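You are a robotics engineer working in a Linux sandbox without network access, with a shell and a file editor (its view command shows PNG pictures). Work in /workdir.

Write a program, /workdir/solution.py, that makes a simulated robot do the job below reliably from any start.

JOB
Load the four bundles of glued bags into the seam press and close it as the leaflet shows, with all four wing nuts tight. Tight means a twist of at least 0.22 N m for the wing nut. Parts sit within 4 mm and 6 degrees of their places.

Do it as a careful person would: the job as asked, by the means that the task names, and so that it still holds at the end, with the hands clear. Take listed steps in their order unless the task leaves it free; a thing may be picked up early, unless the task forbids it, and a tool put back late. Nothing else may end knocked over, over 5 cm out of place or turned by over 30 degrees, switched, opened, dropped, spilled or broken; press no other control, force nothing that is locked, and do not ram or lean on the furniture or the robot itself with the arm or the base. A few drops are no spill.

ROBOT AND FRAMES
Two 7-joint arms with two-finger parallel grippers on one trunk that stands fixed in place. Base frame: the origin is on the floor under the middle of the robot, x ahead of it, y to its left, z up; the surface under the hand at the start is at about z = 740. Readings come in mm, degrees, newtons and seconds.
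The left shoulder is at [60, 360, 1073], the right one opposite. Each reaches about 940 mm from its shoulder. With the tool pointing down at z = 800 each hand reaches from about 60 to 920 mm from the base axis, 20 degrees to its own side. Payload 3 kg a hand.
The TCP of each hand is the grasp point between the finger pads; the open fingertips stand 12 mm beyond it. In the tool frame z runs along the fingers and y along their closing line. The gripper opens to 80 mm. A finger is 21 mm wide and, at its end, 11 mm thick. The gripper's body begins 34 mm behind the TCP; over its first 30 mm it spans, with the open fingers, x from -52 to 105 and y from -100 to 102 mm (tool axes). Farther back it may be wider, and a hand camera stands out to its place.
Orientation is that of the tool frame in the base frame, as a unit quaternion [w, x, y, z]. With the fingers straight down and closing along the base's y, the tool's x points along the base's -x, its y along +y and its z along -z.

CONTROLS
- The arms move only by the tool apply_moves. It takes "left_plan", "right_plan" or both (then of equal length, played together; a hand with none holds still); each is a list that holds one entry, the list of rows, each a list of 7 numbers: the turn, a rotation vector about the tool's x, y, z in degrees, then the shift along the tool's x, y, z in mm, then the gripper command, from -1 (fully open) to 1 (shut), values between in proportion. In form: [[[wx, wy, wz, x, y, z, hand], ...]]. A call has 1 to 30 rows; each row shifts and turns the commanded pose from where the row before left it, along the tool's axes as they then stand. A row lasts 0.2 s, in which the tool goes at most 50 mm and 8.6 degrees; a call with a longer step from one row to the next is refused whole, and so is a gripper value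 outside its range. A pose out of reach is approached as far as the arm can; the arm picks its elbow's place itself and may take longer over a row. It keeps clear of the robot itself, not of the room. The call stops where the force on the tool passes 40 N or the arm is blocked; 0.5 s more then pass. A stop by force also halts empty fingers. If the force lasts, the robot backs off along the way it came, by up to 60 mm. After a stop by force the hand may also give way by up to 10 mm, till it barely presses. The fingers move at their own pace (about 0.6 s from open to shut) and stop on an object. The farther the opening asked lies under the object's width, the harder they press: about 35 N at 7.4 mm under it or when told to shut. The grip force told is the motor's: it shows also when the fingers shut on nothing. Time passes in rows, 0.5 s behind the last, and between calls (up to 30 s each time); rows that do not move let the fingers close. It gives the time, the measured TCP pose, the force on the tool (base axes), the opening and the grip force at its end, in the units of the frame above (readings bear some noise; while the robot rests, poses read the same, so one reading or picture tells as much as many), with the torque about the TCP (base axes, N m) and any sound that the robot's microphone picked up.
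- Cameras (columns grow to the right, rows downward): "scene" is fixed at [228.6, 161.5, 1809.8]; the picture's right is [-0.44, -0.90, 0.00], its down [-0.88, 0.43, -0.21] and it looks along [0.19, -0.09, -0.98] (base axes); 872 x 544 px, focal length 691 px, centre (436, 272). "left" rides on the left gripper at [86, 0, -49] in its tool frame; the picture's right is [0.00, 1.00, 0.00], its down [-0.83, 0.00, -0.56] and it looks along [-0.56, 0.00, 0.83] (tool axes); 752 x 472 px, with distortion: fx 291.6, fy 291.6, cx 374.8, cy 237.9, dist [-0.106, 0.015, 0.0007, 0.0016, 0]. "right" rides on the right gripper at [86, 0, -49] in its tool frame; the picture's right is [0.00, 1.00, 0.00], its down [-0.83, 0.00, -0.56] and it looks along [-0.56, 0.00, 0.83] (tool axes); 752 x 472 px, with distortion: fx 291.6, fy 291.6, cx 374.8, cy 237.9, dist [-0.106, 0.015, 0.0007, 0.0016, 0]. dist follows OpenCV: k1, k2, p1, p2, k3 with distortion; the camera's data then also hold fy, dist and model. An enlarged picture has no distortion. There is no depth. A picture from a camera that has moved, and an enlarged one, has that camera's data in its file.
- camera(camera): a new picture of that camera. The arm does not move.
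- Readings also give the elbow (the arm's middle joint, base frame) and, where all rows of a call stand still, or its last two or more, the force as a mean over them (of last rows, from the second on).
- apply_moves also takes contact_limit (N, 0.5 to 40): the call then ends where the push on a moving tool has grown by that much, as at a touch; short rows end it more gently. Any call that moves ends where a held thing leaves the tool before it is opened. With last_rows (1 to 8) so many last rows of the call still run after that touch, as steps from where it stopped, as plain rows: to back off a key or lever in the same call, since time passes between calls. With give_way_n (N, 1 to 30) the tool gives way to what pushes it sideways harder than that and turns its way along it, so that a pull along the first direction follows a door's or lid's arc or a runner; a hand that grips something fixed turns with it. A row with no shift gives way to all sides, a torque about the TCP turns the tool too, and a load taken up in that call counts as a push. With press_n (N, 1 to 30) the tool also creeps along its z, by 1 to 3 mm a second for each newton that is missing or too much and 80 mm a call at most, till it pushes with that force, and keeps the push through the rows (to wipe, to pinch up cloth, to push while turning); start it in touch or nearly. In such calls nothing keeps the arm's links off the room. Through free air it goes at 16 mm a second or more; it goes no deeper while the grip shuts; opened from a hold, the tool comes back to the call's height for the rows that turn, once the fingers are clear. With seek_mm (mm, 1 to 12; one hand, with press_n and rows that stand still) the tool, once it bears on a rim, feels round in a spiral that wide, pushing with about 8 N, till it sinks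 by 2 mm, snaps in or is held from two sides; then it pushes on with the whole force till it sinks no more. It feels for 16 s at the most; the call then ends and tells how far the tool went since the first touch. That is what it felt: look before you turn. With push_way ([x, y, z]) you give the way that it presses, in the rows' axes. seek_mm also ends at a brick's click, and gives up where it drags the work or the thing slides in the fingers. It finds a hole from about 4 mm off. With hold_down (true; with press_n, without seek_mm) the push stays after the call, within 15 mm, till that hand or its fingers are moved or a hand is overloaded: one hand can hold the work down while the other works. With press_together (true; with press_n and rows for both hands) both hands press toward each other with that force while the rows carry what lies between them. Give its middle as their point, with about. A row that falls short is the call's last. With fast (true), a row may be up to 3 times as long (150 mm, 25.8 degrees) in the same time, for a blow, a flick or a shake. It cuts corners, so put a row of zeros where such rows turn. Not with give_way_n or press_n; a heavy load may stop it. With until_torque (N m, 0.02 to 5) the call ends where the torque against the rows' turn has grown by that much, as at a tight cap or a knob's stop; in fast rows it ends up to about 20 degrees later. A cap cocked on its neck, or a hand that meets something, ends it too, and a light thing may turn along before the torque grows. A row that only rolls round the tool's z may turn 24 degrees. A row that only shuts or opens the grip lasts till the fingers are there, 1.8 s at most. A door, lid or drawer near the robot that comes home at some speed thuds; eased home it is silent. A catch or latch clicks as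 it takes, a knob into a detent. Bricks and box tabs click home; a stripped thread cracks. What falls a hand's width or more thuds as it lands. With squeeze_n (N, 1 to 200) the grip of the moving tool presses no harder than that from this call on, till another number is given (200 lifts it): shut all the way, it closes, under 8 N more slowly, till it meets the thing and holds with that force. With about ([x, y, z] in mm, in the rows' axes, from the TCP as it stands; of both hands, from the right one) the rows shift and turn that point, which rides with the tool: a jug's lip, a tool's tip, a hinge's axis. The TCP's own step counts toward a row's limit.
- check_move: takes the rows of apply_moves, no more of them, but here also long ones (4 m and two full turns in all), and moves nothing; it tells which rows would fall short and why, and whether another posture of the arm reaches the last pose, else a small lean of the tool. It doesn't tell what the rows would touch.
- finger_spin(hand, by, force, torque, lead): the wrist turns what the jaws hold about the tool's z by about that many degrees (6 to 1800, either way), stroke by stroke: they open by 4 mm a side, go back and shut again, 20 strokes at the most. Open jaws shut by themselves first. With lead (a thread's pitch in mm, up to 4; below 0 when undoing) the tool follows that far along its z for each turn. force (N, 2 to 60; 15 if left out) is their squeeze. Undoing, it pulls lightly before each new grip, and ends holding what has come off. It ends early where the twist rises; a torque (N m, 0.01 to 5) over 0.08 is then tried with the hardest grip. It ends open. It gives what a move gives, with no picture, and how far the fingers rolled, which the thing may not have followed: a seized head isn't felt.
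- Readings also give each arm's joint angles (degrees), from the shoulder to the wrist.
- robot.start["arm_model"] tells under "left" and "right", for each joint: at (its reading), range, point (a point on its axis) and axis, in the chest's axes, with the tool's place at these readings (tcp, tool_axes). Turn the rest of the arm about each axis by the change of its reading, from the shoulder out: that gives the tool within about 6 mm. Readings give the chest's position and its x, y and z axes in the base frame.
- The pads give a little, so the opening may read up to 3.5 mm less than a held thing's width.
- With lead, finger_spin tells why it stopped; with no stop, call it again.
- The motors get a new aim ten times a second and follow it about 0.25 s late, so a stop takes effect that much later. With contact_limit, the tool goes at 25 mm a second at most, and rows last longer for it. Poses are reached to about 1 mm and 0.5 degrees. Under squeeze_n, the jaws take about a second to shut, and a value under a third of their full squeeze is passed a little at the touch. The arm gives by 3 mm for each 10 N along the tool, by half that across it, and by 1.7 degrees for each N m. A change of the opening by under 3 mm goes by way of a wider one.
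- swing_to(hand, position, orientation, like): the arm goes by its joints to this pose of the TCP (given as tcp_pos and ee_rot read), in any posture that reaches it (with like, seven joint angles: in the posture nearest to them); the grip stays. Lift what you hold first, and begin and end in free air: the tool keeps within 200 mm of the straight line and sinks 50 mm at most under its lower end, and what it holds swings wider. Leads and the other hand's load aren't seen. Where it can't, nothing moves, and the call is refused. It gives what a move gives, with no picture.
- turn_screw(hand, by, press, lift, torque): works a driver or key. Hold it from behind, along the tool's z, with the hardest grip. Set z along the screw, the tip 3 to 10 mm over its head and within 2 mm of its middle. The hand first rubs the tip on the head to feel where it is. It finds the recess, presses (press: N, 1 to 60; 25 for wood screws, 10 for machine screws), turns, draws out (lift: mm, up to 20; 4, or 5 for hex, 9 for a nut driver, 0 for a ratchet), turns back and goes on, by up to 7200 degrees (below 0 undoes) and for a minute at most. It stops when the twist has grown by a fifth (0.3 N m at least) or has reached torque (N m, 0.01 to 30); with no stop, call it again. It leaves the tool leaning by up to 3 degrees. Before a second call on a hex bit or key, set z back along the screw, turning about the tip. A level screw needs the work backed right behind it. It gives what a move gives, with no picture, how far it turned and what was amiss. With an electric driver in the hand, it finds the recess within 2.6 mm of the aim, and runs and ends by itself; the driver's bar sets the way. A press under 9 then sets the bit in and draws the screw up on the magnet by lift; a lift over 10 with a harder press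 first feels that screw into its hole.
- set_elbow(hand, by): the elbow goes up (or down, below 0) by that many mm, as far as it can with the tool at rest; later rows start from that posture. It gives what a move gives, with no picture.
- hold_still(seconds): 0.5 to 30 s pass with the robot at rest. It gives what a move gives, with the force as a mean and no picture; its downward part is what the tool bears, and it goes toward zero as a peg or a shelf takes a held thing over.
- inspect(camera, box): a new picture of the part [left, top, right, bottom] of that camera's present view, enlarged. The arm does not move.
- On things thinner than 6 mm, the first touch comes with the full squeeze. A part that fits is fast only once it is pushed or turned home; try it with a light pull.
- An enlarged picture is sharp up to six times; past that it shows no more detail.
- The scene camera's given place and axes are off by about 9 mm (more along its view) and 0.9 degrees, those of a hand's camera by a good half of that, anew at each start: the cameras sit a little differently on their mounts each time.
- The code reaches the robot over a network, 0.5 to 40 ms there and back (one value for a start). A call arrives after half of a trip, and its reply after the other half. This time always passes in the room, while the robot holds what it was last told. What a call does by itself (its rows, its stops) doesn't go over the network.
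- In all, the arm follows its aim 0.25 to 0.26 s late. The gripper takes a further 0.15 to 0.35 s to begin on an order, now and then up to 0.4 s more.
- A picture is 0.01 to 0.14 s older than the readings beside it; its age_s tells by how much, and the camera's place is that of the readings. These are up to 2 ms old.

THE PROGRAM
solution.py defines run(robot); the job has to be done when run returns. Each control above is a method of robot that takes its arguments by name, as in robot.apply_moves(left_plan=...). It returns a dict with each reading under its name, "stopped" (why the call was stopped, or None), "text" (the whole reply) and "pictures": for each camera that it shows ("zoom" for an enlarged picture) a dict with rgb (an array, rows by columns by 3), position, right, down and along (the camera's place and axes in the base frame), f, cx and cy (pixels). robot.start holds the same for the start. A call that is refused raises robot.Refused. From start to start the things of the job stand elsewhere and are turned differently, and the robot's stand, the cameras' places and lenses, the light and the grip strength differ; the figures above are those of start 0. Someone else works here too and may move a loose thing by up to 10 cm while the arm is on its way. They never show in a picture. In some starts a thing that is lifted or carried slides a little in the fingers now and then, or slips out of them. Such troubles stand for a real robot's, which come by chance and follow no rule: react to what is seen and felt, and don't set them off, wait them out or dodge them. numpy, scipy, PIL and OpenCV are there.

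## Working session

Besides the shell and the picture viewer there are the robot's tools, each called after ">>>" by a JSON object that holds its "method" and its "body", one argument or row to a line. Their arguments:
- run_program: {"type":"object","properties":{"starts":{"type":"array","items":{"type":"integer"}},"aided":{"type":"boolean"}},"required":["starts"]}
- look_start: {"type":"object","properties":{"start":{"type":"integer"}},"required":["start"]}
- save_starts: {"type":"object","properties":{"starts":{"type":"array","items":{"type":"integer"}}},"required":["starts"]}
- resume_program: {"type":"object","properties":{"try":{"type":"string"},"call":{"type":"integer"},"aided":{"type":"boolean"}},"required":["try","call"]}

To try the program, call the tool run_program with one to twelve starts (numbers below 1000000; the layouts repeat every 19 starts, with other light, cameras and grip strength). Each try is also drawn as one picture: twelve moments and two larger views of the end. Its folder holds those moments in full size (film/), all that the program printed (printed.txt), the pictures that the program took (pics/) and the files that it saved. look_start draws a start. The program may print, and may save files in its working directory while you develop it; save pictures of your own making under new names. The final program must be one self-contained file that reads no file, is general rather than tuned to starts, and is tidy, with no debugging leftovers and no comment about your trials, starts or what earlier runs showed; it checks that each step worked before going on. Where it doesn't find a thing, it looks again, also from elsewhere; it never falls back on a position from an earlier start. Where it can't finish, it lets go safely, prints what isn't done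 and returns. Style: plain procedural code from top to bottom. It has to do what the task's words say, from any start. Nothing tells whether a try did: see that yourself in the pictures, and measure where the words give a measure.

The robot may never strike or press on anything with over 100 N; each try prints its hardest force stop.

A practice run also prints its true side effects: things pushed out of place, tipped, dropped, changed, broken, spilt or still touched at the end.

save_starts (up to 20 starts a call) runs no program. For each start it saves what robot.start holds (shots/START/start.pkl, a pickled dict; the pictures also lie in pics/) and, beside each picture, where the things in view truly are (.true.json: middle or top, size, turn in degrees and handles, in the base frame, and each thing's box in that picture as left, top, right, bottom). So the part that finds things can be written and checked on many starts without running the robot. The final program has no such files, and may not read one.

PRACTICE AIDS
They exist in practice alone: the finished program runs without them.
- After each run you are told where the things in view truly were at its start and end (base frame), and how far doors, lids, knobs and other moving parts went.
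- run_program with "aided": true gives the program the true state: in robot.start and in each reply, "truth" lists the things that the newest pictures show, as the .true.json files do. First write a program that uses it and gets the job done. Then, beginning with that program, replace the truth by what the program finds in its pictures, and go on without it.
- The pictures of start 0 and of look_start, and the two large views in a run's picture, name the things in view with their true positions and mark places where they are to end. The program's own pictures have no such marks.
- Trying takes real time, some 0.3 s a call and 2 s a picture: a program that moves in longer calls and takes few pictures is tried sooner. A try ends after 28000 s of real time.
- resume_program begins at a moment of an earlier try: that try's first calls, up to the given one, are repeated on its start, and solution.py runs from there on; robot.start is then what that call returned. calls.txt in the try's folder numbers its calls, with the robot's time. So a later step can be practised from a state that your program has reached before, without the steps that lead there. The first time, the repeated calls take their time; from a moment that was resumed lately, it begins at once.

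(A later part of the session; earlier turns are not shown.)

View /workdir/pics/a.png

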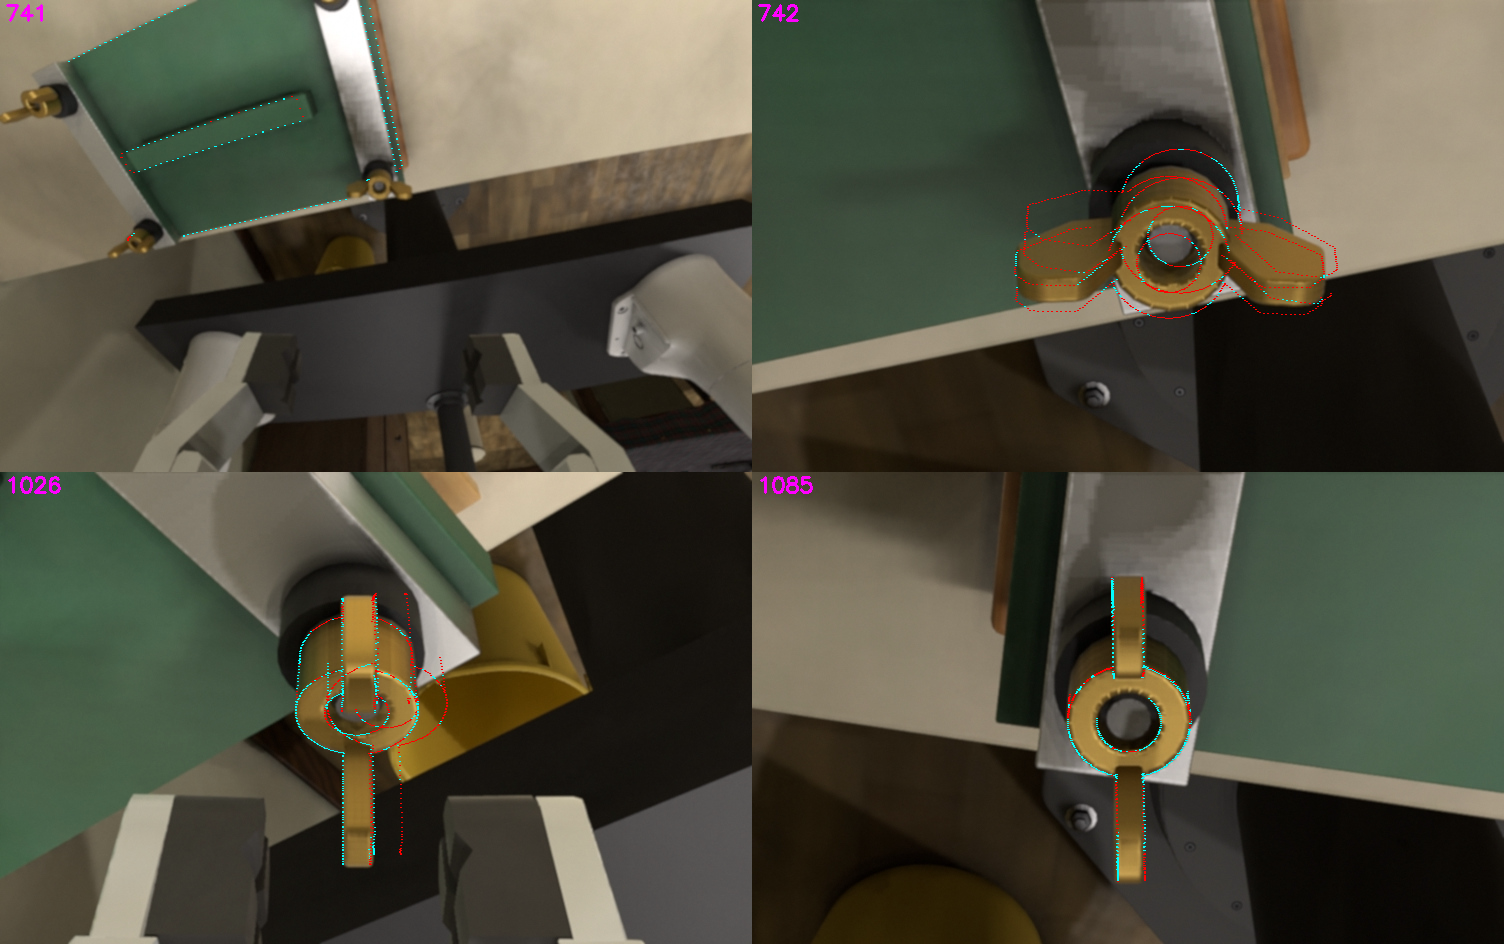

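```bash
cd /workdir/dev; cat kin.py | head -30; grep -h -i "range" ../runs/00[2-9]*/printed.txt | head -2 | cut -c1-900; grep -h "joints allow" ../runs/0*/printed.txt | head -3 | cut -c1-400; grep -h "! left elbow" ../runs/*/printed.txt | cut -c1-120 | tail -12
```

```text
import numpy as np,re,ast
from scipy.spatial.transform import Rotation
from scipy.optimize import least_squares
from p1_geom import *
AM=ast.literal_eval(open('/workdir/runs/004_start0/printed.txt').readline())
DOWN=np.diag([-1.,1,-1])
def fk(h,q):
    m=AM[h];T=frame((0,0,1073));pts=[]
    for a,p,x,v in zip(m['at'],m['point'],m['axis'],q):
        pts.append(put(T,p))
        R=Rotation.from_rotvec(np.array(x)*(v-a),degrees=True).as_matrix()
        T=T@frame(p-R@np.array(p),R)
    return T@frame(m['tcp'],np.array(m['tool_axes']).T),np.array(pts)
def ik(h,G,q0,fix):
    def f(q):
        e=untwist(inv(G)@fk(h,q)[0]); return np.r_[e[:3],e[3:]*3,(q[fix]-q0[fix])]
    s=least_squares(f,q0); return s.x,np.abs(s.fun).max()
if __name__=='__main__':
    np.set_printoptions(suppress=True,precision=0,linewidth=200)
    for x,y in((349,367),(300,285)):
      for z in (760,866):
        G=frame((x,y,z),turn('z',-90)@DOWN)
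        print(x,y,z)
        for sg in (1,-1):
          q=np.array([0,-20,0,170,0,30,-90.])
          for d in range(0,131,15):
            q[6]=-90-np.degrees(np.arctan2(y-360,x-60))+sg*d
            q,e=ik('left',G,q,6); print('  ',sg*d,q,round(e,1),'elbow',fk('left',q)[1][3],'wrist',fk('left',q)[1][4])
{'left': {'at': [-18.7, -17.11, 0.42, 147.71, 0.17, 49.4, -18.42], 'range': [[-164.0, 164.0], [-99.0, 99.0], [-164.0, 164.0], [6.0, 174.0], [-164.0, 164.0], [-33.0, 179.0], [-209.0, 119.0]], 'point': [[60.0, 360.0, 0.0], [60.0, 360.0, 0.0], [-28.1, 330.2, 302.0], [46.8, 354.9, 326.3], [374.5, 463.7, 139.0], [374.5, 463.7, 139.0], [457.9, 491.5, 32.0]], 'axis': [[0.0, 0.0, -1.0], [-0.3206, 0.9472, 0.0], [0.2787, 0.0943, -0.9557], [-0.314, 0.9494, 0.0021], [-0.7204, -0.2397, 0.6508], [-0.3159, 0.9488, -0.0002], [0.0, 0.0002, 1.0]], 'slides': [False, False, False, False, False, False, False], 'tcp': [457.9, 491.5, -68.0], 'tool_axes': [[-1.0, 0.0001, 0.0], [0.0001, 1.0, -0.0002], [0.0, -0.0002, -1.0]]}, 'right': {'at': [22.94, 31.93, 4.65, 85.95, -2.78, 62.23, 28.19], 'range': [[-164.0, 164.0], [-99.0, 99.0], [-164.0, 164.0], [6.0, 174.0], [-164.0, 164.0], [-33.0, 179.0], [-209.0, 119.0]], 
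right joints allow a turn about the tool's z of: [110.0, -270.0]
dict_keys(['stopped', 'text', 'time', 'left_tcp_pos', 'left_ee_rot', 'left_force', 'left_torque', 'left_opening', 'left_gripper_force', 'left_joint angles', 'left_elbow', 'right_tcp_pos', 'right_ee_rot', 'right_force', 'right_torque', 'right_opening', 'right_gripper_force', 'right_joint angles', 'right_elbow', "right joints allow a turn about the tool's z of", 'chest position', 'chest axes', 'trut
[479 762s]     ! left elbow [  66.7  421.3 1394.9] [  50.8  -20.1  -32.4  167.7  -23.1   31.3 -163.5]
[480 764s]     ! left elbow [  28.3  461.5 1382.6] [  49.3  -30.6  -29.4  165.5  -22.9   43.9 -163.2]
```

```bash
cd /workdir/dev; ls -la; wc -l p*.py dbg.py; cat build.py; cat ed.py; cat dbg.py; cat ../pr.sh pr.sh 2>/dev/null
```

```text
total 516
drwxr-xr-x 3 agent agent  4096 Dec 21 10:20 .
drwxr-xr-x 7 agent agent  4096 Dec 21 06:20 ..
-rw-r--r-- 1 agent agent  1591 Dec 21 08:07 a.txt
-rw-r--r-- 1 agent agent   886 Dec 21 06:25 an1.py
-rw-r--r-- 1 agent agent  1412 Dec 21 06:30 an2.py
-rw-r--r-- 1 agent agent  1801 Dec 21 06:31 an3.py
-rw-r--r-- 1 agent agent  2143 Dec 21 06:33 an4.py
-rw-r--r-- 1 agent agent  1554 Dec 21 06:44 an5.py
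-rw-r--r-- 1 agent agent  1344 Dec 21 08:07 b.txt
-rw-r--r-- 1 agent agent  2592 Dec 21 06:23 base.py
-rw-r--r-- 1 agent agent   651 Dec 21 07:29 build.py
-rw-r--r-- 1 agent agent 69205 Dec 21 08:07 candsa.pkl
-rw-r--r-- 1 agent agent 77158 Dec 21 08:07 candsb.pkl
-rw-r--r-- 1 agent agent  1009 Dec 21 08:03 col.py
-rw-r--r-- 1 agent agent   635 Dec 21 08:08 cst.py
-rw-r--r-- 1 agent agent  2620 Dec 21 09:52 dbg.py
-rw-r--r-- 1 agent agent  1384 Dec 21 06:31 dims.py
-rw-r--r-- 1 agent agent  4551 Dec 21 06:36 e1.py
-rw-r--r-- 1 agent agent  1063 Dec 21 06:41 e2.py
-rw-r--r-- 1 agent agent  6322 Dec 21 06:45 e3.py
-rw-r--r-- 1 agent agent  2158 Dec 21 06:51 e4.py
-rw-r--r-- 1 agent agent  2098 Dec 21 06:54 e5.py
-rw-r--r-- 1 agent agent  1704 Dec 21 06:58 e6.py
-rw-r--r-- 1 agent agent  9559 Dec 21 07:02 e7.py
-rw-r--r-- 1 agent agent 10055 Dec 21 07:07 e8.py
-rw-r--r-- 1 agent agent   382 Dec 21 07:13 e9.py
-rw-r--r-- 1 agent agent   290 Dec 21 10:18 ed.py
-rw-r--r-- 1 agent agent  7059 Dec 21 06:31 fit.py
-rw-r--r-- 1 agent agent   852 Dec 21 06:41 gaps.py
-rw-r--r-- 1 agent agent  1235 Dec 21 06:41 kin.py
-rw-r--r-- 1 agent agent  1933 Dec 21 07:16 lay.py
-rw-r--r-- 1 agent agent 52284 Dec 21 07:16 layouts.pkl
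-rw-r--r-- 1 agent agent  1409 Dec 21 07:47 leaf.py
-rw-r--r-- 1 agent agent  1551 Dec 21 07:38 nutfit.py
drwxr-xr-x 2 agent agent  4096 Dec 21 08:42 old
-rw-r--r-- 1 agent agent 13808 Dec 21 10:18 p1_geom.py
-rw-r--r-- 1 agent agent  5812 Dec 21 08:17 p2_arm.py
-rw-r--r-- 1 agent agent  1458 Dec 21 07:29 p3_aid.py
-rw-r--r-- 1 agent agent 18248 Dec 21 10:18 p3_find.py
-rw-r--r-- 1 agent agent  5593 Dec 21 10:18 p4_plan.py
-rw-r--r-- 1 agent agent 23741 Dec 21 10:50 p5_job.py
-rwxr-xr-x 1 agent agent   359 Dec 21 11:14 pr.sh
-rw-r--r-- 1 agent agent  1589 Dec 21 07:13 show.py
-rw-r--r-- 1 agent agent   474 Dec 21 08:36 t1.py
-rw-r--r-- 1 agent agent   170 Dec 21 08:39 t2.py
-rw-r--r-- 1 agent agent  1243 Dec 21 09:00 t3.py
-rw-r--r-- 1 agent agent   889 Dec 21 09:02 t4.py
-rw-r--r-- 1 agent agent  1928 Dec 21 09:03 t5.py
-rw-r--r-- 1 agent agent  1658 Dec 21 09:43 t6.py
-rw-r--r-- 1 agent agent  1177 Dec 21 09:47 t7.py
-rw-r--r-- 1 agent agent   700 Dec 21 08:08 tf2.py
-rw-r--r-- 1 agent agent  1027 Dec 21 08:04 tfind.py
-rw-r--r-- 1 agent agent  1416 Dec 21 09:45 tplan.py
-rw-r--r-- 1 agent agent   689 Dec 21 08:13 tsurv.py
-rw-r--r-- 1 agent agent   505 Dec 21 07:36 x1.py
-rw-r--r-- 1 agent agent   936 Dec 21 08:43 x2.py
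-rw-r--r-- 1 agent agent    47 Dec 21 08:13 x3.py
-rw-r--r-- 1 agent agent  1127 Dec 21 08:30 x4.py
-rw-r--r-- 1 agent agent   921 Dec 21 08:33 x5.py
-rw-r--r-- 1 agent agent  1072 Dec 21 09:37 x6.py
-rw-r--r-- 1 agent agent  1349 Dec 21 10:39 x7.py
-rw-r--r-- 1 agent agent  1942 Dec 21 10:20 x8.py
  332 p1_geom.py
  143 p2_arm.py
   24 p3_aid.py
  378 p3_find.py
  104 p4_plan.py
  579 p5_job.py
   48 dbg.py
 1608 total
import sys,pickle,base64,zlib,os
from show import folder
# build.py [aid] [RUN:STEP] [extra.py]
a=sys.argv[1:]
parts=['p1_geom.py','dbg.py','p2_arm.py','p3_aid.py' if 'aid' in a else 'p3_find.py','p4_plan.py','p5_job.py']+[x for x in a if x.endswith('.py')]
s=''.join(open(p).read() for p in parts)
for x in a:
    if ':' in x:
        run,k=x.split(':')
        b=pickle.load(open(folder(run)+'/points.pkl','rb'))[int(k)]
        s=s.replace('SAVED = None','SAVED = %r'%base64.b64encode(zlib.compress(b)))
        print('resume',os.path.basename(folder(run)),'call',pickle.loads(b)['calls'])
open('../solution.py','w').write(s)
compile(s,'s','exec')
def sub(f,a,b):
    s=open(f).read(); assert s.count(a)==1,(f,a,s.count(a)); open(f,'w').write(s.replace(a,b))
def rep(f,first,nxt,new):
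    s=open(f).read(); assert s.count(first)==1,(f,first); a=s.index(first); b=s.index(nxt,a+5) if nxt else len(s)
    open(f,'w').write(s[:a]+new+s[b:])
import pickle, time
PICS = []
T_START = time.time()
def log(*a):
    with np.printoptions(precision=2, suppress=True, linewidth=200):
        print(f"[{state.get('calls', 0)} {state['readings']['time']:.0f}s]", *[round(float(v), 2) if isinstance(v, (float, np.floating)) else v for v in a], flush=True)
def extra(reply):
    return [l for l in reply['text'].split('\n') if not l.startswith(('time', 'left_', 'right_', 'chest')) and 'joints allow' not in l]
def note_call(control, reply):
    e = [l.replace("; the commanded pose now lies on the row's line, as far along as the tool got", '').replace('the force on the tool changed by as much as was asked', 'touch') for l in extra(reply) if not l.startswith(('stops so far', 'hardest press', 'taken')) and 'times; it has' not in l]
    if e: log('    *', control, e)
    if 'left_elbow' in reply:
        y = reply['left_elbow'][1]
        if y > max(410, state.get('elbow_y', 0)) + 3:
            state['elbow_y'] = y; log('    ! left elbow', reading('left', 'elbow'), reading('left', 'joint angles'))
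def keep(pic):
    pic['call'] = state['calls']
    pic['truth'] = state['readings'].get('truth')
    PICS.append(pic)
def dump():
    out = []
    for p in PICS:
        q = {k: v for k, v in p.items() if k not in ('soft', 'rgb', 'maps')}
        q['png'] = cv2.imencode('.jpg', p['rgb'], [cv2.IMWRITE_JPEG_QUALITY, 97, cv2.IMWRITE_JPEG_SAMPLING_FACTOR, cv2.IMWRITE_JPEG_SAMPLING_FACTOR_444])[1]
        out.append(q)
    pickle.dump(out, open('pics.pkl', 'wb'))
    pickle.dump({k: v for k, v in state.items() if k not in ('robot', 'readings')}, open('state.pkl', 'wb'))
    print('real', time.time() - T_START)
def truth(name):
    return [flat([*t['centre'][:2], t['foot_top_z'][0]], t['yaw']) for t in state['robot'].start['truth'] if name in t['name']]
def ft(hand):
    return np.r_[reading(hand, 'force'), reading(hand, 'torque')]

POINTS = {}
SAVED = None
def checkpoint(k):
    state['step'] = k
    POINTS[k] = pickle.dumps({n: ({h: {a: (b[:, :, :0] if a == 'rgb' else b) for a, b in l.items()} for h, l in v.items()} if n == 'lens' else v) for n, v in state.items() if n not in ('robot', 'readings')})
    pickle.dump(POINTS, open('points.pkl', 'wb'))
    log('STEP', k)
def restore():
    if SAVED:
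        import base64, zlib
        state.update(pickle.loads(zlib.decompress(base64.b64decode(SAVED))))
        order('hold_still', seconds=.5)

NAMES={'press bed':'bed','glued sleeve bundle':'bundle','thin middle board':'middle board','green top board':'top board','clamp bar':'clamp bar','thick washer':'washer','wing nut':'wing nut'}
MAX_SETBACKS = 5
cat /workdir/runs/$1*/printed.txt | grep -v "stopped in row.*touch'" | sed 's/apply_moves//; s/; the commanded pose is now.*//; s/stopped in row \([0-9]*\) (.* hand):/r\1/; s/the [a-z]* tool went since the first touch//; s/it sank and bears again, or is held from two sides/sank/; s/the torque grew by the amount asked/torque/; s/  */ /g' | cut -c1-${2:-140}
```

```bash
cd /workdir/dev; cat p1_geom.py p2_arm.py
```

```text
"""Load the seam press: bundles, boards, clamp bars, washers and wing nuts, in the leaflet's order.

Lengths are in mm. A pose is a 4 x 4 matrix. A part's frame has its origin in the middle of its
underside, x along its length and z up.
"""
from functools import cache
from itertools import product

import cv2
import numpy as np
from scipy.optimize import least_squares
from scipy.spatial import ConvexHull, cKDTree
from scipy.spatial.transform import Rotation

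# ---------------------------------------------------------------- poses


def frame(p=(0, 0, 0), R=np.eye(3)):
    T = np.eye(4)
    T[:3, :3], T[:3, 3] = R, p
    return T


def turn(axis, degrees):
    return Rotation.from_euler(axis, degrees, degrees=True).as_matrix()


def flat(p, yaw):
    return frame(p, turn('z', yaw))


def inv(T):
    return frame(-T[:3, :3].T @ T[:3, 3], T[:3, :3].T)


def put(T, points):
    return np.asarray(points, float) @ T[:3, :3].T + T[:3, 3]


def twist(d):
    """Pose from a shift and a rotation vector in degrees."""
    return frame(d[:3], Rotation.from_rotvec(d[3:], degrees=True).as_matrix())


def untwist(T):
    return np.r_[T[:3, 3], Rotation.from_matrix(T[:3, :3]).as_rotvec(degrees=True)]


def shifted(T, d):
    return frame(T[:3, 3] + d, T[:3, :3])


def up(T, dz):
    return shifted(T, [0, 0, dz])


def level(T):
    return flat(T[:3, 3], yaw_of(T))


def yaw_of(T):
    return np.degrees(np.arctan2(T[1, 0] - T[0, 1], T[0, 0] + T[1, 1]))


def lean_of(T):
    return np.degrees(np.arccos(min(1., abs(T[2, 2]))))


def nearest(angle, to, period=360):
    return to + (angle - to + period / 2) % period - period / 2


def apart(A, B):
    return np.linalg.norm(A[:2, 3] - B[:2, 3])


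# ---------------------------------------------------------------- shapes


def box(x, y, z, lx, ly, h):
    return 'box', np.array([x - lx / 2, y - ly / 2, z]), np.array([x + lx / 2, y + ly / 2, z + h])


def rod(x, y, z, r, h):
    return 'rod', np.array([x, y, z], float), r, h


def panel(x, y, z, lx, ly):
    return 'panel', *box(x, y, z, lx, ly, 0)[1:]


def ring(x, y, z, r):
    return 'ring', np.array([x, y, z], float), r


def plate(corners, thickness):
    """A convex outline in the x-z plane, that thick along y."""
    faces = [np.array([(x, y, z) for x, z in corners], float) for y in (-thickness / 2, thickness / 2)]
    return 'plate', faces, np.unique(ConvexHull(np.vstack(faces)).equations.round(6), axis=0)


def stud(x, y, z):
    return [rod(x, y, z, 3.92, STUD_TOP - 1.7 - z), rod(x, y, STUD_TOP - 1.7, 3, 1.7)]


CORNERS = [(-1, -1), (1, 1), (-1, 1), (1, -1)]
STUD_X, STUD_Y, STUD_TOP = 100, 56, 109
POCKET_Y = 37.5
TABLE = 740
WING = [(8, 2.5), (13.9, 4.2), (20.9, 12), (20.5, 19.3), (18.2, 22.3), (12.2, 22.4), (7.1, 12.1)]
SHAPE = {
    'bed': [box(0, 0, 0, 247.2, 163.2, 22.5), box(0, 0, 22.5, 139.2, 15.2, 10)]
    + [box(85 * a, 30 * b, 22.5, 5.4, 27.4, 6) for a, b in CORNERS]
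    + [piece for a, b in CORNERS for piece in stud(STUD_X * a, STUD_Y * b, 22.5)],
    'middle board': [box(0, 0, 0, 236, 152, 6), box(0, 0, 6, 139.5, 15.8, 10.7)]
    + [box(85 * a, 30 * b, 6, 5.6, 28, 5.8) for a, b in CORNERS]
    + [ring(STUD_X * a, STUD_Y * b, 6, 5.3) for a, b in CORNERS],
    'top board': [box(0, 0, 0, 235.6, 151.6, 11.5), box(0, 0, 11.5, 139.3, 15.3, 20.5)]
    + [ring(STUD_X * a, STUD_Y * b, 11.5, 5.3) for a, b in CORNERS],
    'leaflet': [box(155, 0, -2, 300, 420, 2), panel(50.5, -101.5, 0, 69, 102)],
    'bundle': [box(0, 0, 0, 160, 54.6, 18), panel(-44.55, 0, 18, 64, 48.1), panel(44.55, 0, 18, 64, 48.1)],
    'clamp bar': [box(0, 0, 0, 151.5, 24, 12), ring(-STUD_Y, 0, 12, 5.2), ring(STUD_Y, 0, 12, 5.2)],
    'washer': [rod(0, 0, 0, 11, 9), ring(0, 0, 9, 4.6), ring(0, 0, .3, 11)],
    'wing nut': [rod(0, 0, 0, 8.4, 11.1), ring(0, 0, 11.1, 4.4), ring(0, 0, .3, 8.4)]
    + [plate([(a * x, z) for x, z in WING], 3.8) for a in (-1, 1)],
}
# In the tool's frame: the gripper's rail, its body, the block behind that, the camera, its stalk and the wrist.
HAND = [box(0, 0, -34, 48, 170, 12), box(-3.5, 0, -104, 71, 208, 74), box(-42, 0, -80, 20, 150, 39),
        box(88, 0, -81, 38, 26, 36), box(55, 0, -95, 50, 10, 27), box(0, 0, -260, 170, 170, 156)]


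def line_points(a, b, step):
    a, b = np.array(a, float), np.array(b, float)
    length = np.linalg.norm(b - a)
    n = max(1, int(length / step + .137))
    return a + ((np.arange(n) + .5) / n)[:, None] * (b - a), np.tile((b - a) / length, (n, 1))


def ring_points(centre, r, step):
    a = np.linspace(0, 2 * np.pi, max(12, int(2 * np.pi * r / step)), endpoint=False)
    return centre + r * np.c_[np.cos(a), np.sin(a), 0 * a], np.c_[-np.sin(a), np.cos(a), 0 * a]


def outline(shape, eye, step):
    """Points on the edges of a shape as seen from eye, and the edges' directions there."""
    edges = []
    for kind, *s in shape:
        if kind in ('box', 'panel'):
            lo, hi = s
            c = [(lo[0], lo[1]), (hi[0], lo[1]), (hi[0], hi[1]), (lo[0], hi[1])]
            edges += [line_points((*c[i - 1], hi[2]), (*c[i], hi[2]), 2 * step) for i in range(4)]
        elif kind == 'rod':
            c, r, h = s
            edges.append(ring_points(c + [0, 0, h], r, step / 2))
            d = eye[:2] - c[:2]
            if np.linalg.norm(d) > 3 * r and h > 2:
                for a in np.arctan2(d[1], d[0]) + np.array([-1, 1]) * np.arccos(r / np.linalg.norm(d)):
                    foot = c + [r * np.cos(a), r * np.sin(a), 0]
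                    edges.append(line_points(foot, foot + [0, 0, h], step))
        elif kind == 'ring':
            edges.append(ring_points(s[0], s[1], step / 2))
        elif kind == 'plate':
            edges += [line_points(a, b, step) for face in s[0] for a, b in zip(face, face[1:])]
    return np.vstack([e[0] for e in edges]), np.vstack([e[1] for e in edges])


def hidden(points, eye, shape, grow):
    """Which points the solids of a shape, grown by that much, hide from eye."""
    d = eye - points
    d[np.abs(d) < 1e-9] = 1e-9
    hit = np.zeros(len(points), bool)
    for kind, *s in shape:
        if kind == 'box':
            a, b = (s[0] - grow - points) / d, (s[1] + grow - points) / d
            t0, t1 = np.minimum(a, b).max(1), np.maximum(a, b).min(1)
        elif kind == 'rod':
            c, r, h = s
            q = points[:, :2] - c[:2]
            A, B = (d[:, :2] ** 2).sum(1), (q * d[:, :2]).sum(1)
            root = np.sqrt(np.maximum(B * B - A * ((q * q).sum(1) - (r + grow) ** 2), 0))
            a, b = (c[2] - grow - points[:, 2]) / d[:, 2], (c[2] + h + grow - points[:, 2]) / d[:, 2]
            t0, t1 = np.maximum((-B - root) / A, np.minimum(a, b)), np.minimum((root - B) / A, np.maximum(a, b))
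        elif kind == 'plate':
            slope = d @ s[1][:, :3].T + 1e-12
            t = (grow - s[1][:, 3] - points @ s[1][:, :3].T) / slope
            t0, t1 = np.where(slope < 0, t, -np.inf).max(1), np.where(slope > 0, t, np.inf).min(1)
        else:
            continue
        hit |= (t0 < t1) & (t1 > 0) & (t0 < 1)
    return hit


@cache
def surface(name):
    """Points that cover a shape's upper side and mark the rim of its underside."""
    points = []
    for kind, *s in SHAPE[name]:
        if kind == 'box':
            x, y = np.meshgrid(*[np.linspace(s[0][i], s[1][i], int((s[1][i] - s[0][i]) / 5) + 2) for i in (0, 1)])
            points += [np.c_[x.ravel(), y.ravel(), np.full(x.size, s[1][2])], list(product(*zip(s[0], s[1])))]
        elif kind == 'rod':
            points += [ring_points(s[0] + [0, 0, z], s[1], 3)[0] for z in (0, s[2])]
        elif kind == 'plate':
            points += s[0]
    return np.vstack(points)


def obstacles(things, near, but=None, within=230):
    points = np.vstack([np.empty((0, 3))] + [put(thing['pose'], surface(thing['name'])) for thing in things if thing is not but])
    return points[np.linalg.norm(points[:, :2] - near[:2, 3], axis=1) < within]


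def finger_shape(opening):
    return [box(0, s * (opening / 2 + (inner + outer) / 2), z, 21, outer - inner, h) for s in (-1, 1)
            for inner, outer, z, h in ((0, 14, 0, 12), (0, 20, -10, 10), (6, 27, -34, 24))]


# ---------------------------------------------------------------- fitting shapes to pictures


def pixels(pic, points):
    """Where points, given in the camera's frame, show in its picture."""
    xy = points[:, :2] / np.maximum(points[:, 2:], 1.)
    if 'dist' in pic:
        k1, k2, p1, p2, k3 = pic['dist']
        x, y = xy.T
        r2 = np.minimum(x * x + y * y, 4.)
        k = 1 + r2 * (k1 + r2 * (k2 + r2 * k3))
        xy = np.c_[x * k + 2 * p1 * x * y + p2 * (r2 + 2 * x * x), y * k + p1 * (r2 + 2 * y * y) + 2 * p2 * x * y]
    return xy * [pic['f'], pic.get('fy', pic['f'])] + [pic['cx'], pic['cy']]


def sample(image, uv):
    uv = uv.astype(np.float32)
    return cv2.remap(image, uv[..., 0], uv[..., 1], cv2.INTER_CUBIC, borderMode=cv2.BORDER_REPLICATE)


def in_view(pic, points, margin=4):
    """Which points of the base frame lie inside the picture and are not behind a finger."""
    uv = pixels(pic, put(inv(pic['camera']), points))
    inside = (uv > margin).all(1) & (uv < np.array(pic['rgb'].shape[1::-1]) - 1 - margin).all(1)
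    T = inv(pic['tool'])
    return inside & ~hidden(put(T, points), put(T, pic['camera'][:3, 3]), finger_shape(pic['opening']), .6)


def soft(pic):
    if 'soft' not in pic:
        pic['soft'] = cv2.GaussianBlur(np.log(pic['rgb'].astype(np.float32) + 40), (0, 0), .8)
    return pic['soft']


def edge_peaks(pic, uv, normal, reach):
    """Offsets and strengths of the colour edges along each normal, in half-pixel steps."""
    s = np.arange(-np.ceil(reach) - 1.5, np.ceil(reach) + 1.6, .5)
    across = uv[:, None] + s[None, :, None] * normal[:, None]
    along = (normal[:, ::-1] * [1, -1])[:, None]
    profile = sum(sample(soft(pic), across + k * along) for k in (-1.5, 0, 1.5)) / 3
    slope = np.linalg.norm(profile[:, 2:] - profile[:, :-2], axis=2)
    a, b, c = slope[:, :-2], slope[:, 1:-1], slope[:, 2:]
    peak = (b > a) & (b >= c) & (b > .015)
    offset = s[2:-2] + .25 * (a - c) / np.minimum(a - 2 * b + c, -1e-6)
    return np.where(peak, offset, 0), np.where(peak, b, 0)


def best_shift(strength, J, sigma):
    """Random search for the change of pose that lays most outline points on edges."""
    rng = np.random.default_rng(0)
    some = slice(None, None, 1 + len(J) // 300)
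    strength, J = np.minimum(strength[some], .3).astype(np.float32) ** .5, J[some]
    n = strength.shape[1]
    tries = rng.normal(size=(3000, 6)) * sigma * .7
    for blur, spread in ((6, .25), (4, .12), (3, .06), (2, .03), (2, 0)):
        field = cv2.GaussianBlur(cv2.dilate(strength, np.ones((1, 3))), (4 * blur + 1, 1), blur / 1.5)
        field = np.pad(field, ((0, 0), (1, 1)))
        k = np.clip(np.rint(2 * tries @ J.T + (n + 1) / 2), 0, n + 1).astype(int)
        score = field[np.arange(len(J)), k].mean(1) * (1 - .005 * ((tries / sigma) ** 2).sum(1))
        best = tries[np.argsort(-score)[:30]]
        tries = np.vstack([best, np.repeat(best, 50, 0) + rng.normal(size=(1500, 6)) * sigma * spread])
    return best[0]


def fit(pic, shape, guess, sigma, covers=()):
    """Refine a pose on the picture's edges; sigma tells how unsure the guess is (shift, turn).

    Gives the pose and the share of the visible outline that lies on an edge.
    """
    sigma = np.array(sigma, float)
    prior = np.diag(sigma ** -2)
    to_camera, eye = inv(pic['camera']), pic['camera'][:3, 3]
    step = np.clip(4 * np.linalg.norm(eye - guess[:3, 3]) / pic['f'], .3, 2.5)
    d = np.zeros(6)
    for tolerance in (None, 4, 2.5, 1.5):
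        T = guess @ twist(d)
        points, along = outline(shape, put(inv(T), eye), step)
        seen = ~hidden(points, put(inv(T), eye), shape, -.2) & in_view(pic, put(T, points))
        for other, pose in covers:
            seen &= ~hidden(put(inv(pose) @ T, points), put(inv(pose), eye), other, .6)
        if seen.sum() < 12:
            return guess, 0.
        points, along = points[seen], along[seen]
        uv = pixels(pic, put(to_camera @ T, points))
        tangent = pixels(pic, put(to_camera @ T, points + .1 * along)) - uv
        normal = tangent[:, ::-1] * [1, -1] / np.maximum(np.linalg.norm(tangent, axis=1), 1e-9)[:, None]
        J = np.stack([((pixels(pic, put(to_camera @ guess @ twist(d + e), points)) - uv) * normal).sum(1) / .02
                      for e in .02 * np.eye(6)], 1)
        if tolerance is None:
            reach = np.clip(2 * np.percentile(np.linalg.norm(J * sigma, axis=1), 80), 5, 120)
            d = best_shift(edge_peaks(pic, uv, normal, reach)[1], J, sigma)
            continue
        offset, strength = edge_peaks(pic, uv, normal, tolerance)
        x, rows = np.zeros(6), np.arange(len(points))
        for tol in tolerance * np.array([1, .7, .5, .4]):
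            miss = offset - (J @ x)[:, None]
            k = (np.sqrt(strength) * np.exp(-.5 * (miss / tol) ** 2)).argmax(1)
            weight = np.minimum(strength[rows, k] / .1, 1) / (1 + (2 * miss[rows, k] / tol) ** 2) ** 2 / (tol / 2 + 1) ** 2
            x = np.linalg.solve((J.T * weight) @ J + prior, (J.T * weight) @ offset[rows, k] - prior @ d)
        d = d + x
    good = (np.abs(offset[rows, k] - J @ x) < 1.2) & (strength[rows, k] > .025)
    pic.setdefault('marks', []).append((uv + normal * (J @ x)[:, None], good))  # DEV
    return guess @ twist(d), good.mean()



def fit_well(pic, shape, guess, sigma, covers=()):
    """The same, with a second and wider search where the first leaves part of the outline off its edges."""
    pose, quality = fit(pic, shape, guess, sigma, covers)
    if quality < .9:
        wider = fit(pic, shape, guess, 2 * np.array(sigma), covers)
        if wider[1] > quality + .04:
            return wider
    return pose, quality

# ---------------------------------------------------------------- arms and hand cameras

DOWN = np.diag([-1., 1, -1])
SIDE = {'left': 1, 'right': -1}
OTHER = {'left': 'right', 'right': 'left'}
MOUNT = frame((86, 0, -49), np.array([[0, -.8269, -.5624], [1, 0, 0], [0, -.5624, .8269]]))
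TIP = 12
state = {}


def order(control, **arguments):
    """Call one of the robot's controls and keep its readings."""
    reply = getattr(state['robot'], control)(**arguments)
    state['readings'].update(reply)
    state['calls'] = state.get('calls', 0) + 1  # DEV
    note_call(control, reply)  # DEV
    return reply


def reading(hand, name):
    return np.array(state['readings'][hand + '_' + name], float)


def tool(hand):
    return frame(reading(hand, 'tcp_pos'), Rotation.from_quat(np.roll(reading(hand, 'ee_rot'), -1)).as_matrix())


def tool_at(p, yaw, tilt=0.):
    return frame(p, turn('z', yaw) @ turn('y', tilt) @ DOWN)


def bearing(hand, p):
    return np.degrees(np.arctan2(p[1] - 360 * SIDE[hand], p[0] - 60))


def radius(hand, p):
    return np.hypot(p[1] - 360 * SIDE[hand], p[0] - 60)


def easy_yaw(hand, p):
    """The tool's yaw at which the wrist is in the middle of its range."""
    return bearing(hand, p) - 45 * SIDE[hand]


def tool_yaw(hand, T):
    return nearest(np.degrees(np.arctan2(-T[0, 1], T[1, 1])), easy_yaw(hand, T[:3, 3]))


def play(hand, rows, **options):
    """Run rows of (turn, shift) with the hand's present grip, till they end or the call is stopped."""
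    rows = [[float(v) for v in row] + [state['grip'][hand]] for row in rows]
    for first in range(0, len(rows), 30):
        reply = order('apply_moves', **{hand + '_plan': [rows[first:first + 30]]}, **options)
        if reply['stopped']:
            break
    return reply


def rows_to(hand, start, goal, pace):
    """Rows along a straight line, eased in and out, that turn the wrist the way that it can go."""
    yaws = [tool_yaw(hand, T) for T in (start, goal)]
    leans = [turn('z', -yaw) @ T[:3, :3] for yaw, T in zip(yaws, (start, goal))]
    lean = Rotation.from_matrix(leans[0].T @ leans[1]).as_rotvec(degrees=True)
    shift = goal[:3, 3] - start[:3, 3]
    size = max(np.linalg.norm(shift) / 45, (abs(yaws[1] - yaws[0]) + np.linalg.norm(lean)) / 8) / pace
    n = int(np.ceil(size)) + (2 if size > 1 else 0)
    weights = np.ones(max(n, 1))
    if n > 2:
        weights[[0, -1]] = .4
    rows, last = [], start
    for t in np.cumsum(weights) / weights.sum():
        here = frame(start[:3, 3] + t * shift,
                     turn('z', yaws[0] + t * (yaws[1] - yaws[0])) @ leans[0] @ twist(np.r_[0, 0, 0, t * lean])[:3, :3])
        rows.append(np.roll(untwist(inv(last) @ here), 3))
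        last = here
    return rows


def go(hand, *goals, pace=1., **options):
    """Move the tool through these poses and let it settle."""
    rows, start = [], tool(hand)
    for goal in goals:
        rows += rows_to(hand, start, goal, pace)
        start = goal
    return play(hand, rows + [np.zeros(6)] * 2, **options)


def glide(hand, *goals, pace=.3, limit=None, give_way=30):
    """A short move in the yielding mode, which is the exact one; tells whether the tool touched something."""
    options = {'contact_limit': limit} if limit else {}
    return bool(go(hand, *goals, pace=pace, give_way_n=give_way, **options)['stopped'])


def swing(hand, goal):
    """Move by the joints to a pose in free air, ending with the elbow straight up."""
    p = goal[:3, 3] - 207 * goal[:3, 2]
    out, up = radius(hand, p) - 88, p[2] - 1073
    d = np.clip(np.hypot(out, up), 210, 715)
    shoulder = 75.4 - np.degrees(np.arctan2(up, out) + np.arccos((327 ** 2 + d * d - 393 ** 2) / (654 * d)))
    elbow = 206.7 - np.degrees(np.arccos((327 ** 2 + 393 ** 2 - d * d) / (654 * 393)))
    like = [-SIDE[hand] * bearing(hand, p), shoulder, 0, elbow, 0, 180 - shoulder - elbow,
            SIDE[hand] * (tool_yaw(hand, goal) - bearing(hand, p))]
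    order('swing_to', hand=hand, position=goal[:3, 3].tolist(), like=[float(q) for q in like],
          orientation=np.roll(Rotation.from_matrix(goal[:3, :3]).as_quat(), 1).tolist())
    order('hold_still', seconds=.5)


def open_to(hand, opening, **options):
    state['grip'][hand] = float(np.clip(1 - opening / 40, -1, 1))
    play(hand, [np.zeros(6)] * 2, **options)
    return float(reading(hand, 'opening'))


def look(hand, at=None, width=None):
    """A picture of the hand's camera, enlarged to about that width round a point if one is given."""
    T = tool(hand)
    if at is None:
        pic = order('camera', camera=hand)['pictures'][hand]
    else:
        lens = state['lens'][hand]
        point = put(inv(T @ state['mount'][hand]), [at])
        size = np.array(lens['rgb'].shape[1::-1])
        half = np.minimum(max(lens['f'] * width / max(point[0, 2], 1) / 2, size[0] / 12) * size / size[0], size / 2)
        middle = np.clip(pixels(lens, point)[0], half, size - half)
        pic = order('inspect', camera=hand, box=[int(v) for v in np.r_[middle - half, middle + half]])['pictures']['zoom']
    pic = dict(pic, hand=hand, tool=T, camera=T @ state['mount'][hand], opening=float(reading(hand, 'opening')))
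    keep(pic)  # DEV
    return pic


def aimed_at(point, distance, yaw, tilt=0., below=0.):
    """The tool's pose from which its camera sees a point, that many degrees under the picture's middle."""
    R = tool_at((0, 0, 0), yaw, tilt)[:3, :3]
    ray = R @ MOUNT[:3, :3] @ turn('x', -below)[:, 2]
    return frame(np.asarray(point) - distance * ray - R @ MOUNT[:3, 3], R)


def begin(robot):
    state.update(robot=robot, readings=dict(robot.start), mount={hand: MOUNT for hand in SIDE},
                 lens={hand: robot.start['pictures'].get(hand) for hand in SIDE},
                 grip={hand: -1. for hand in SIDE}, blocked=[])
```

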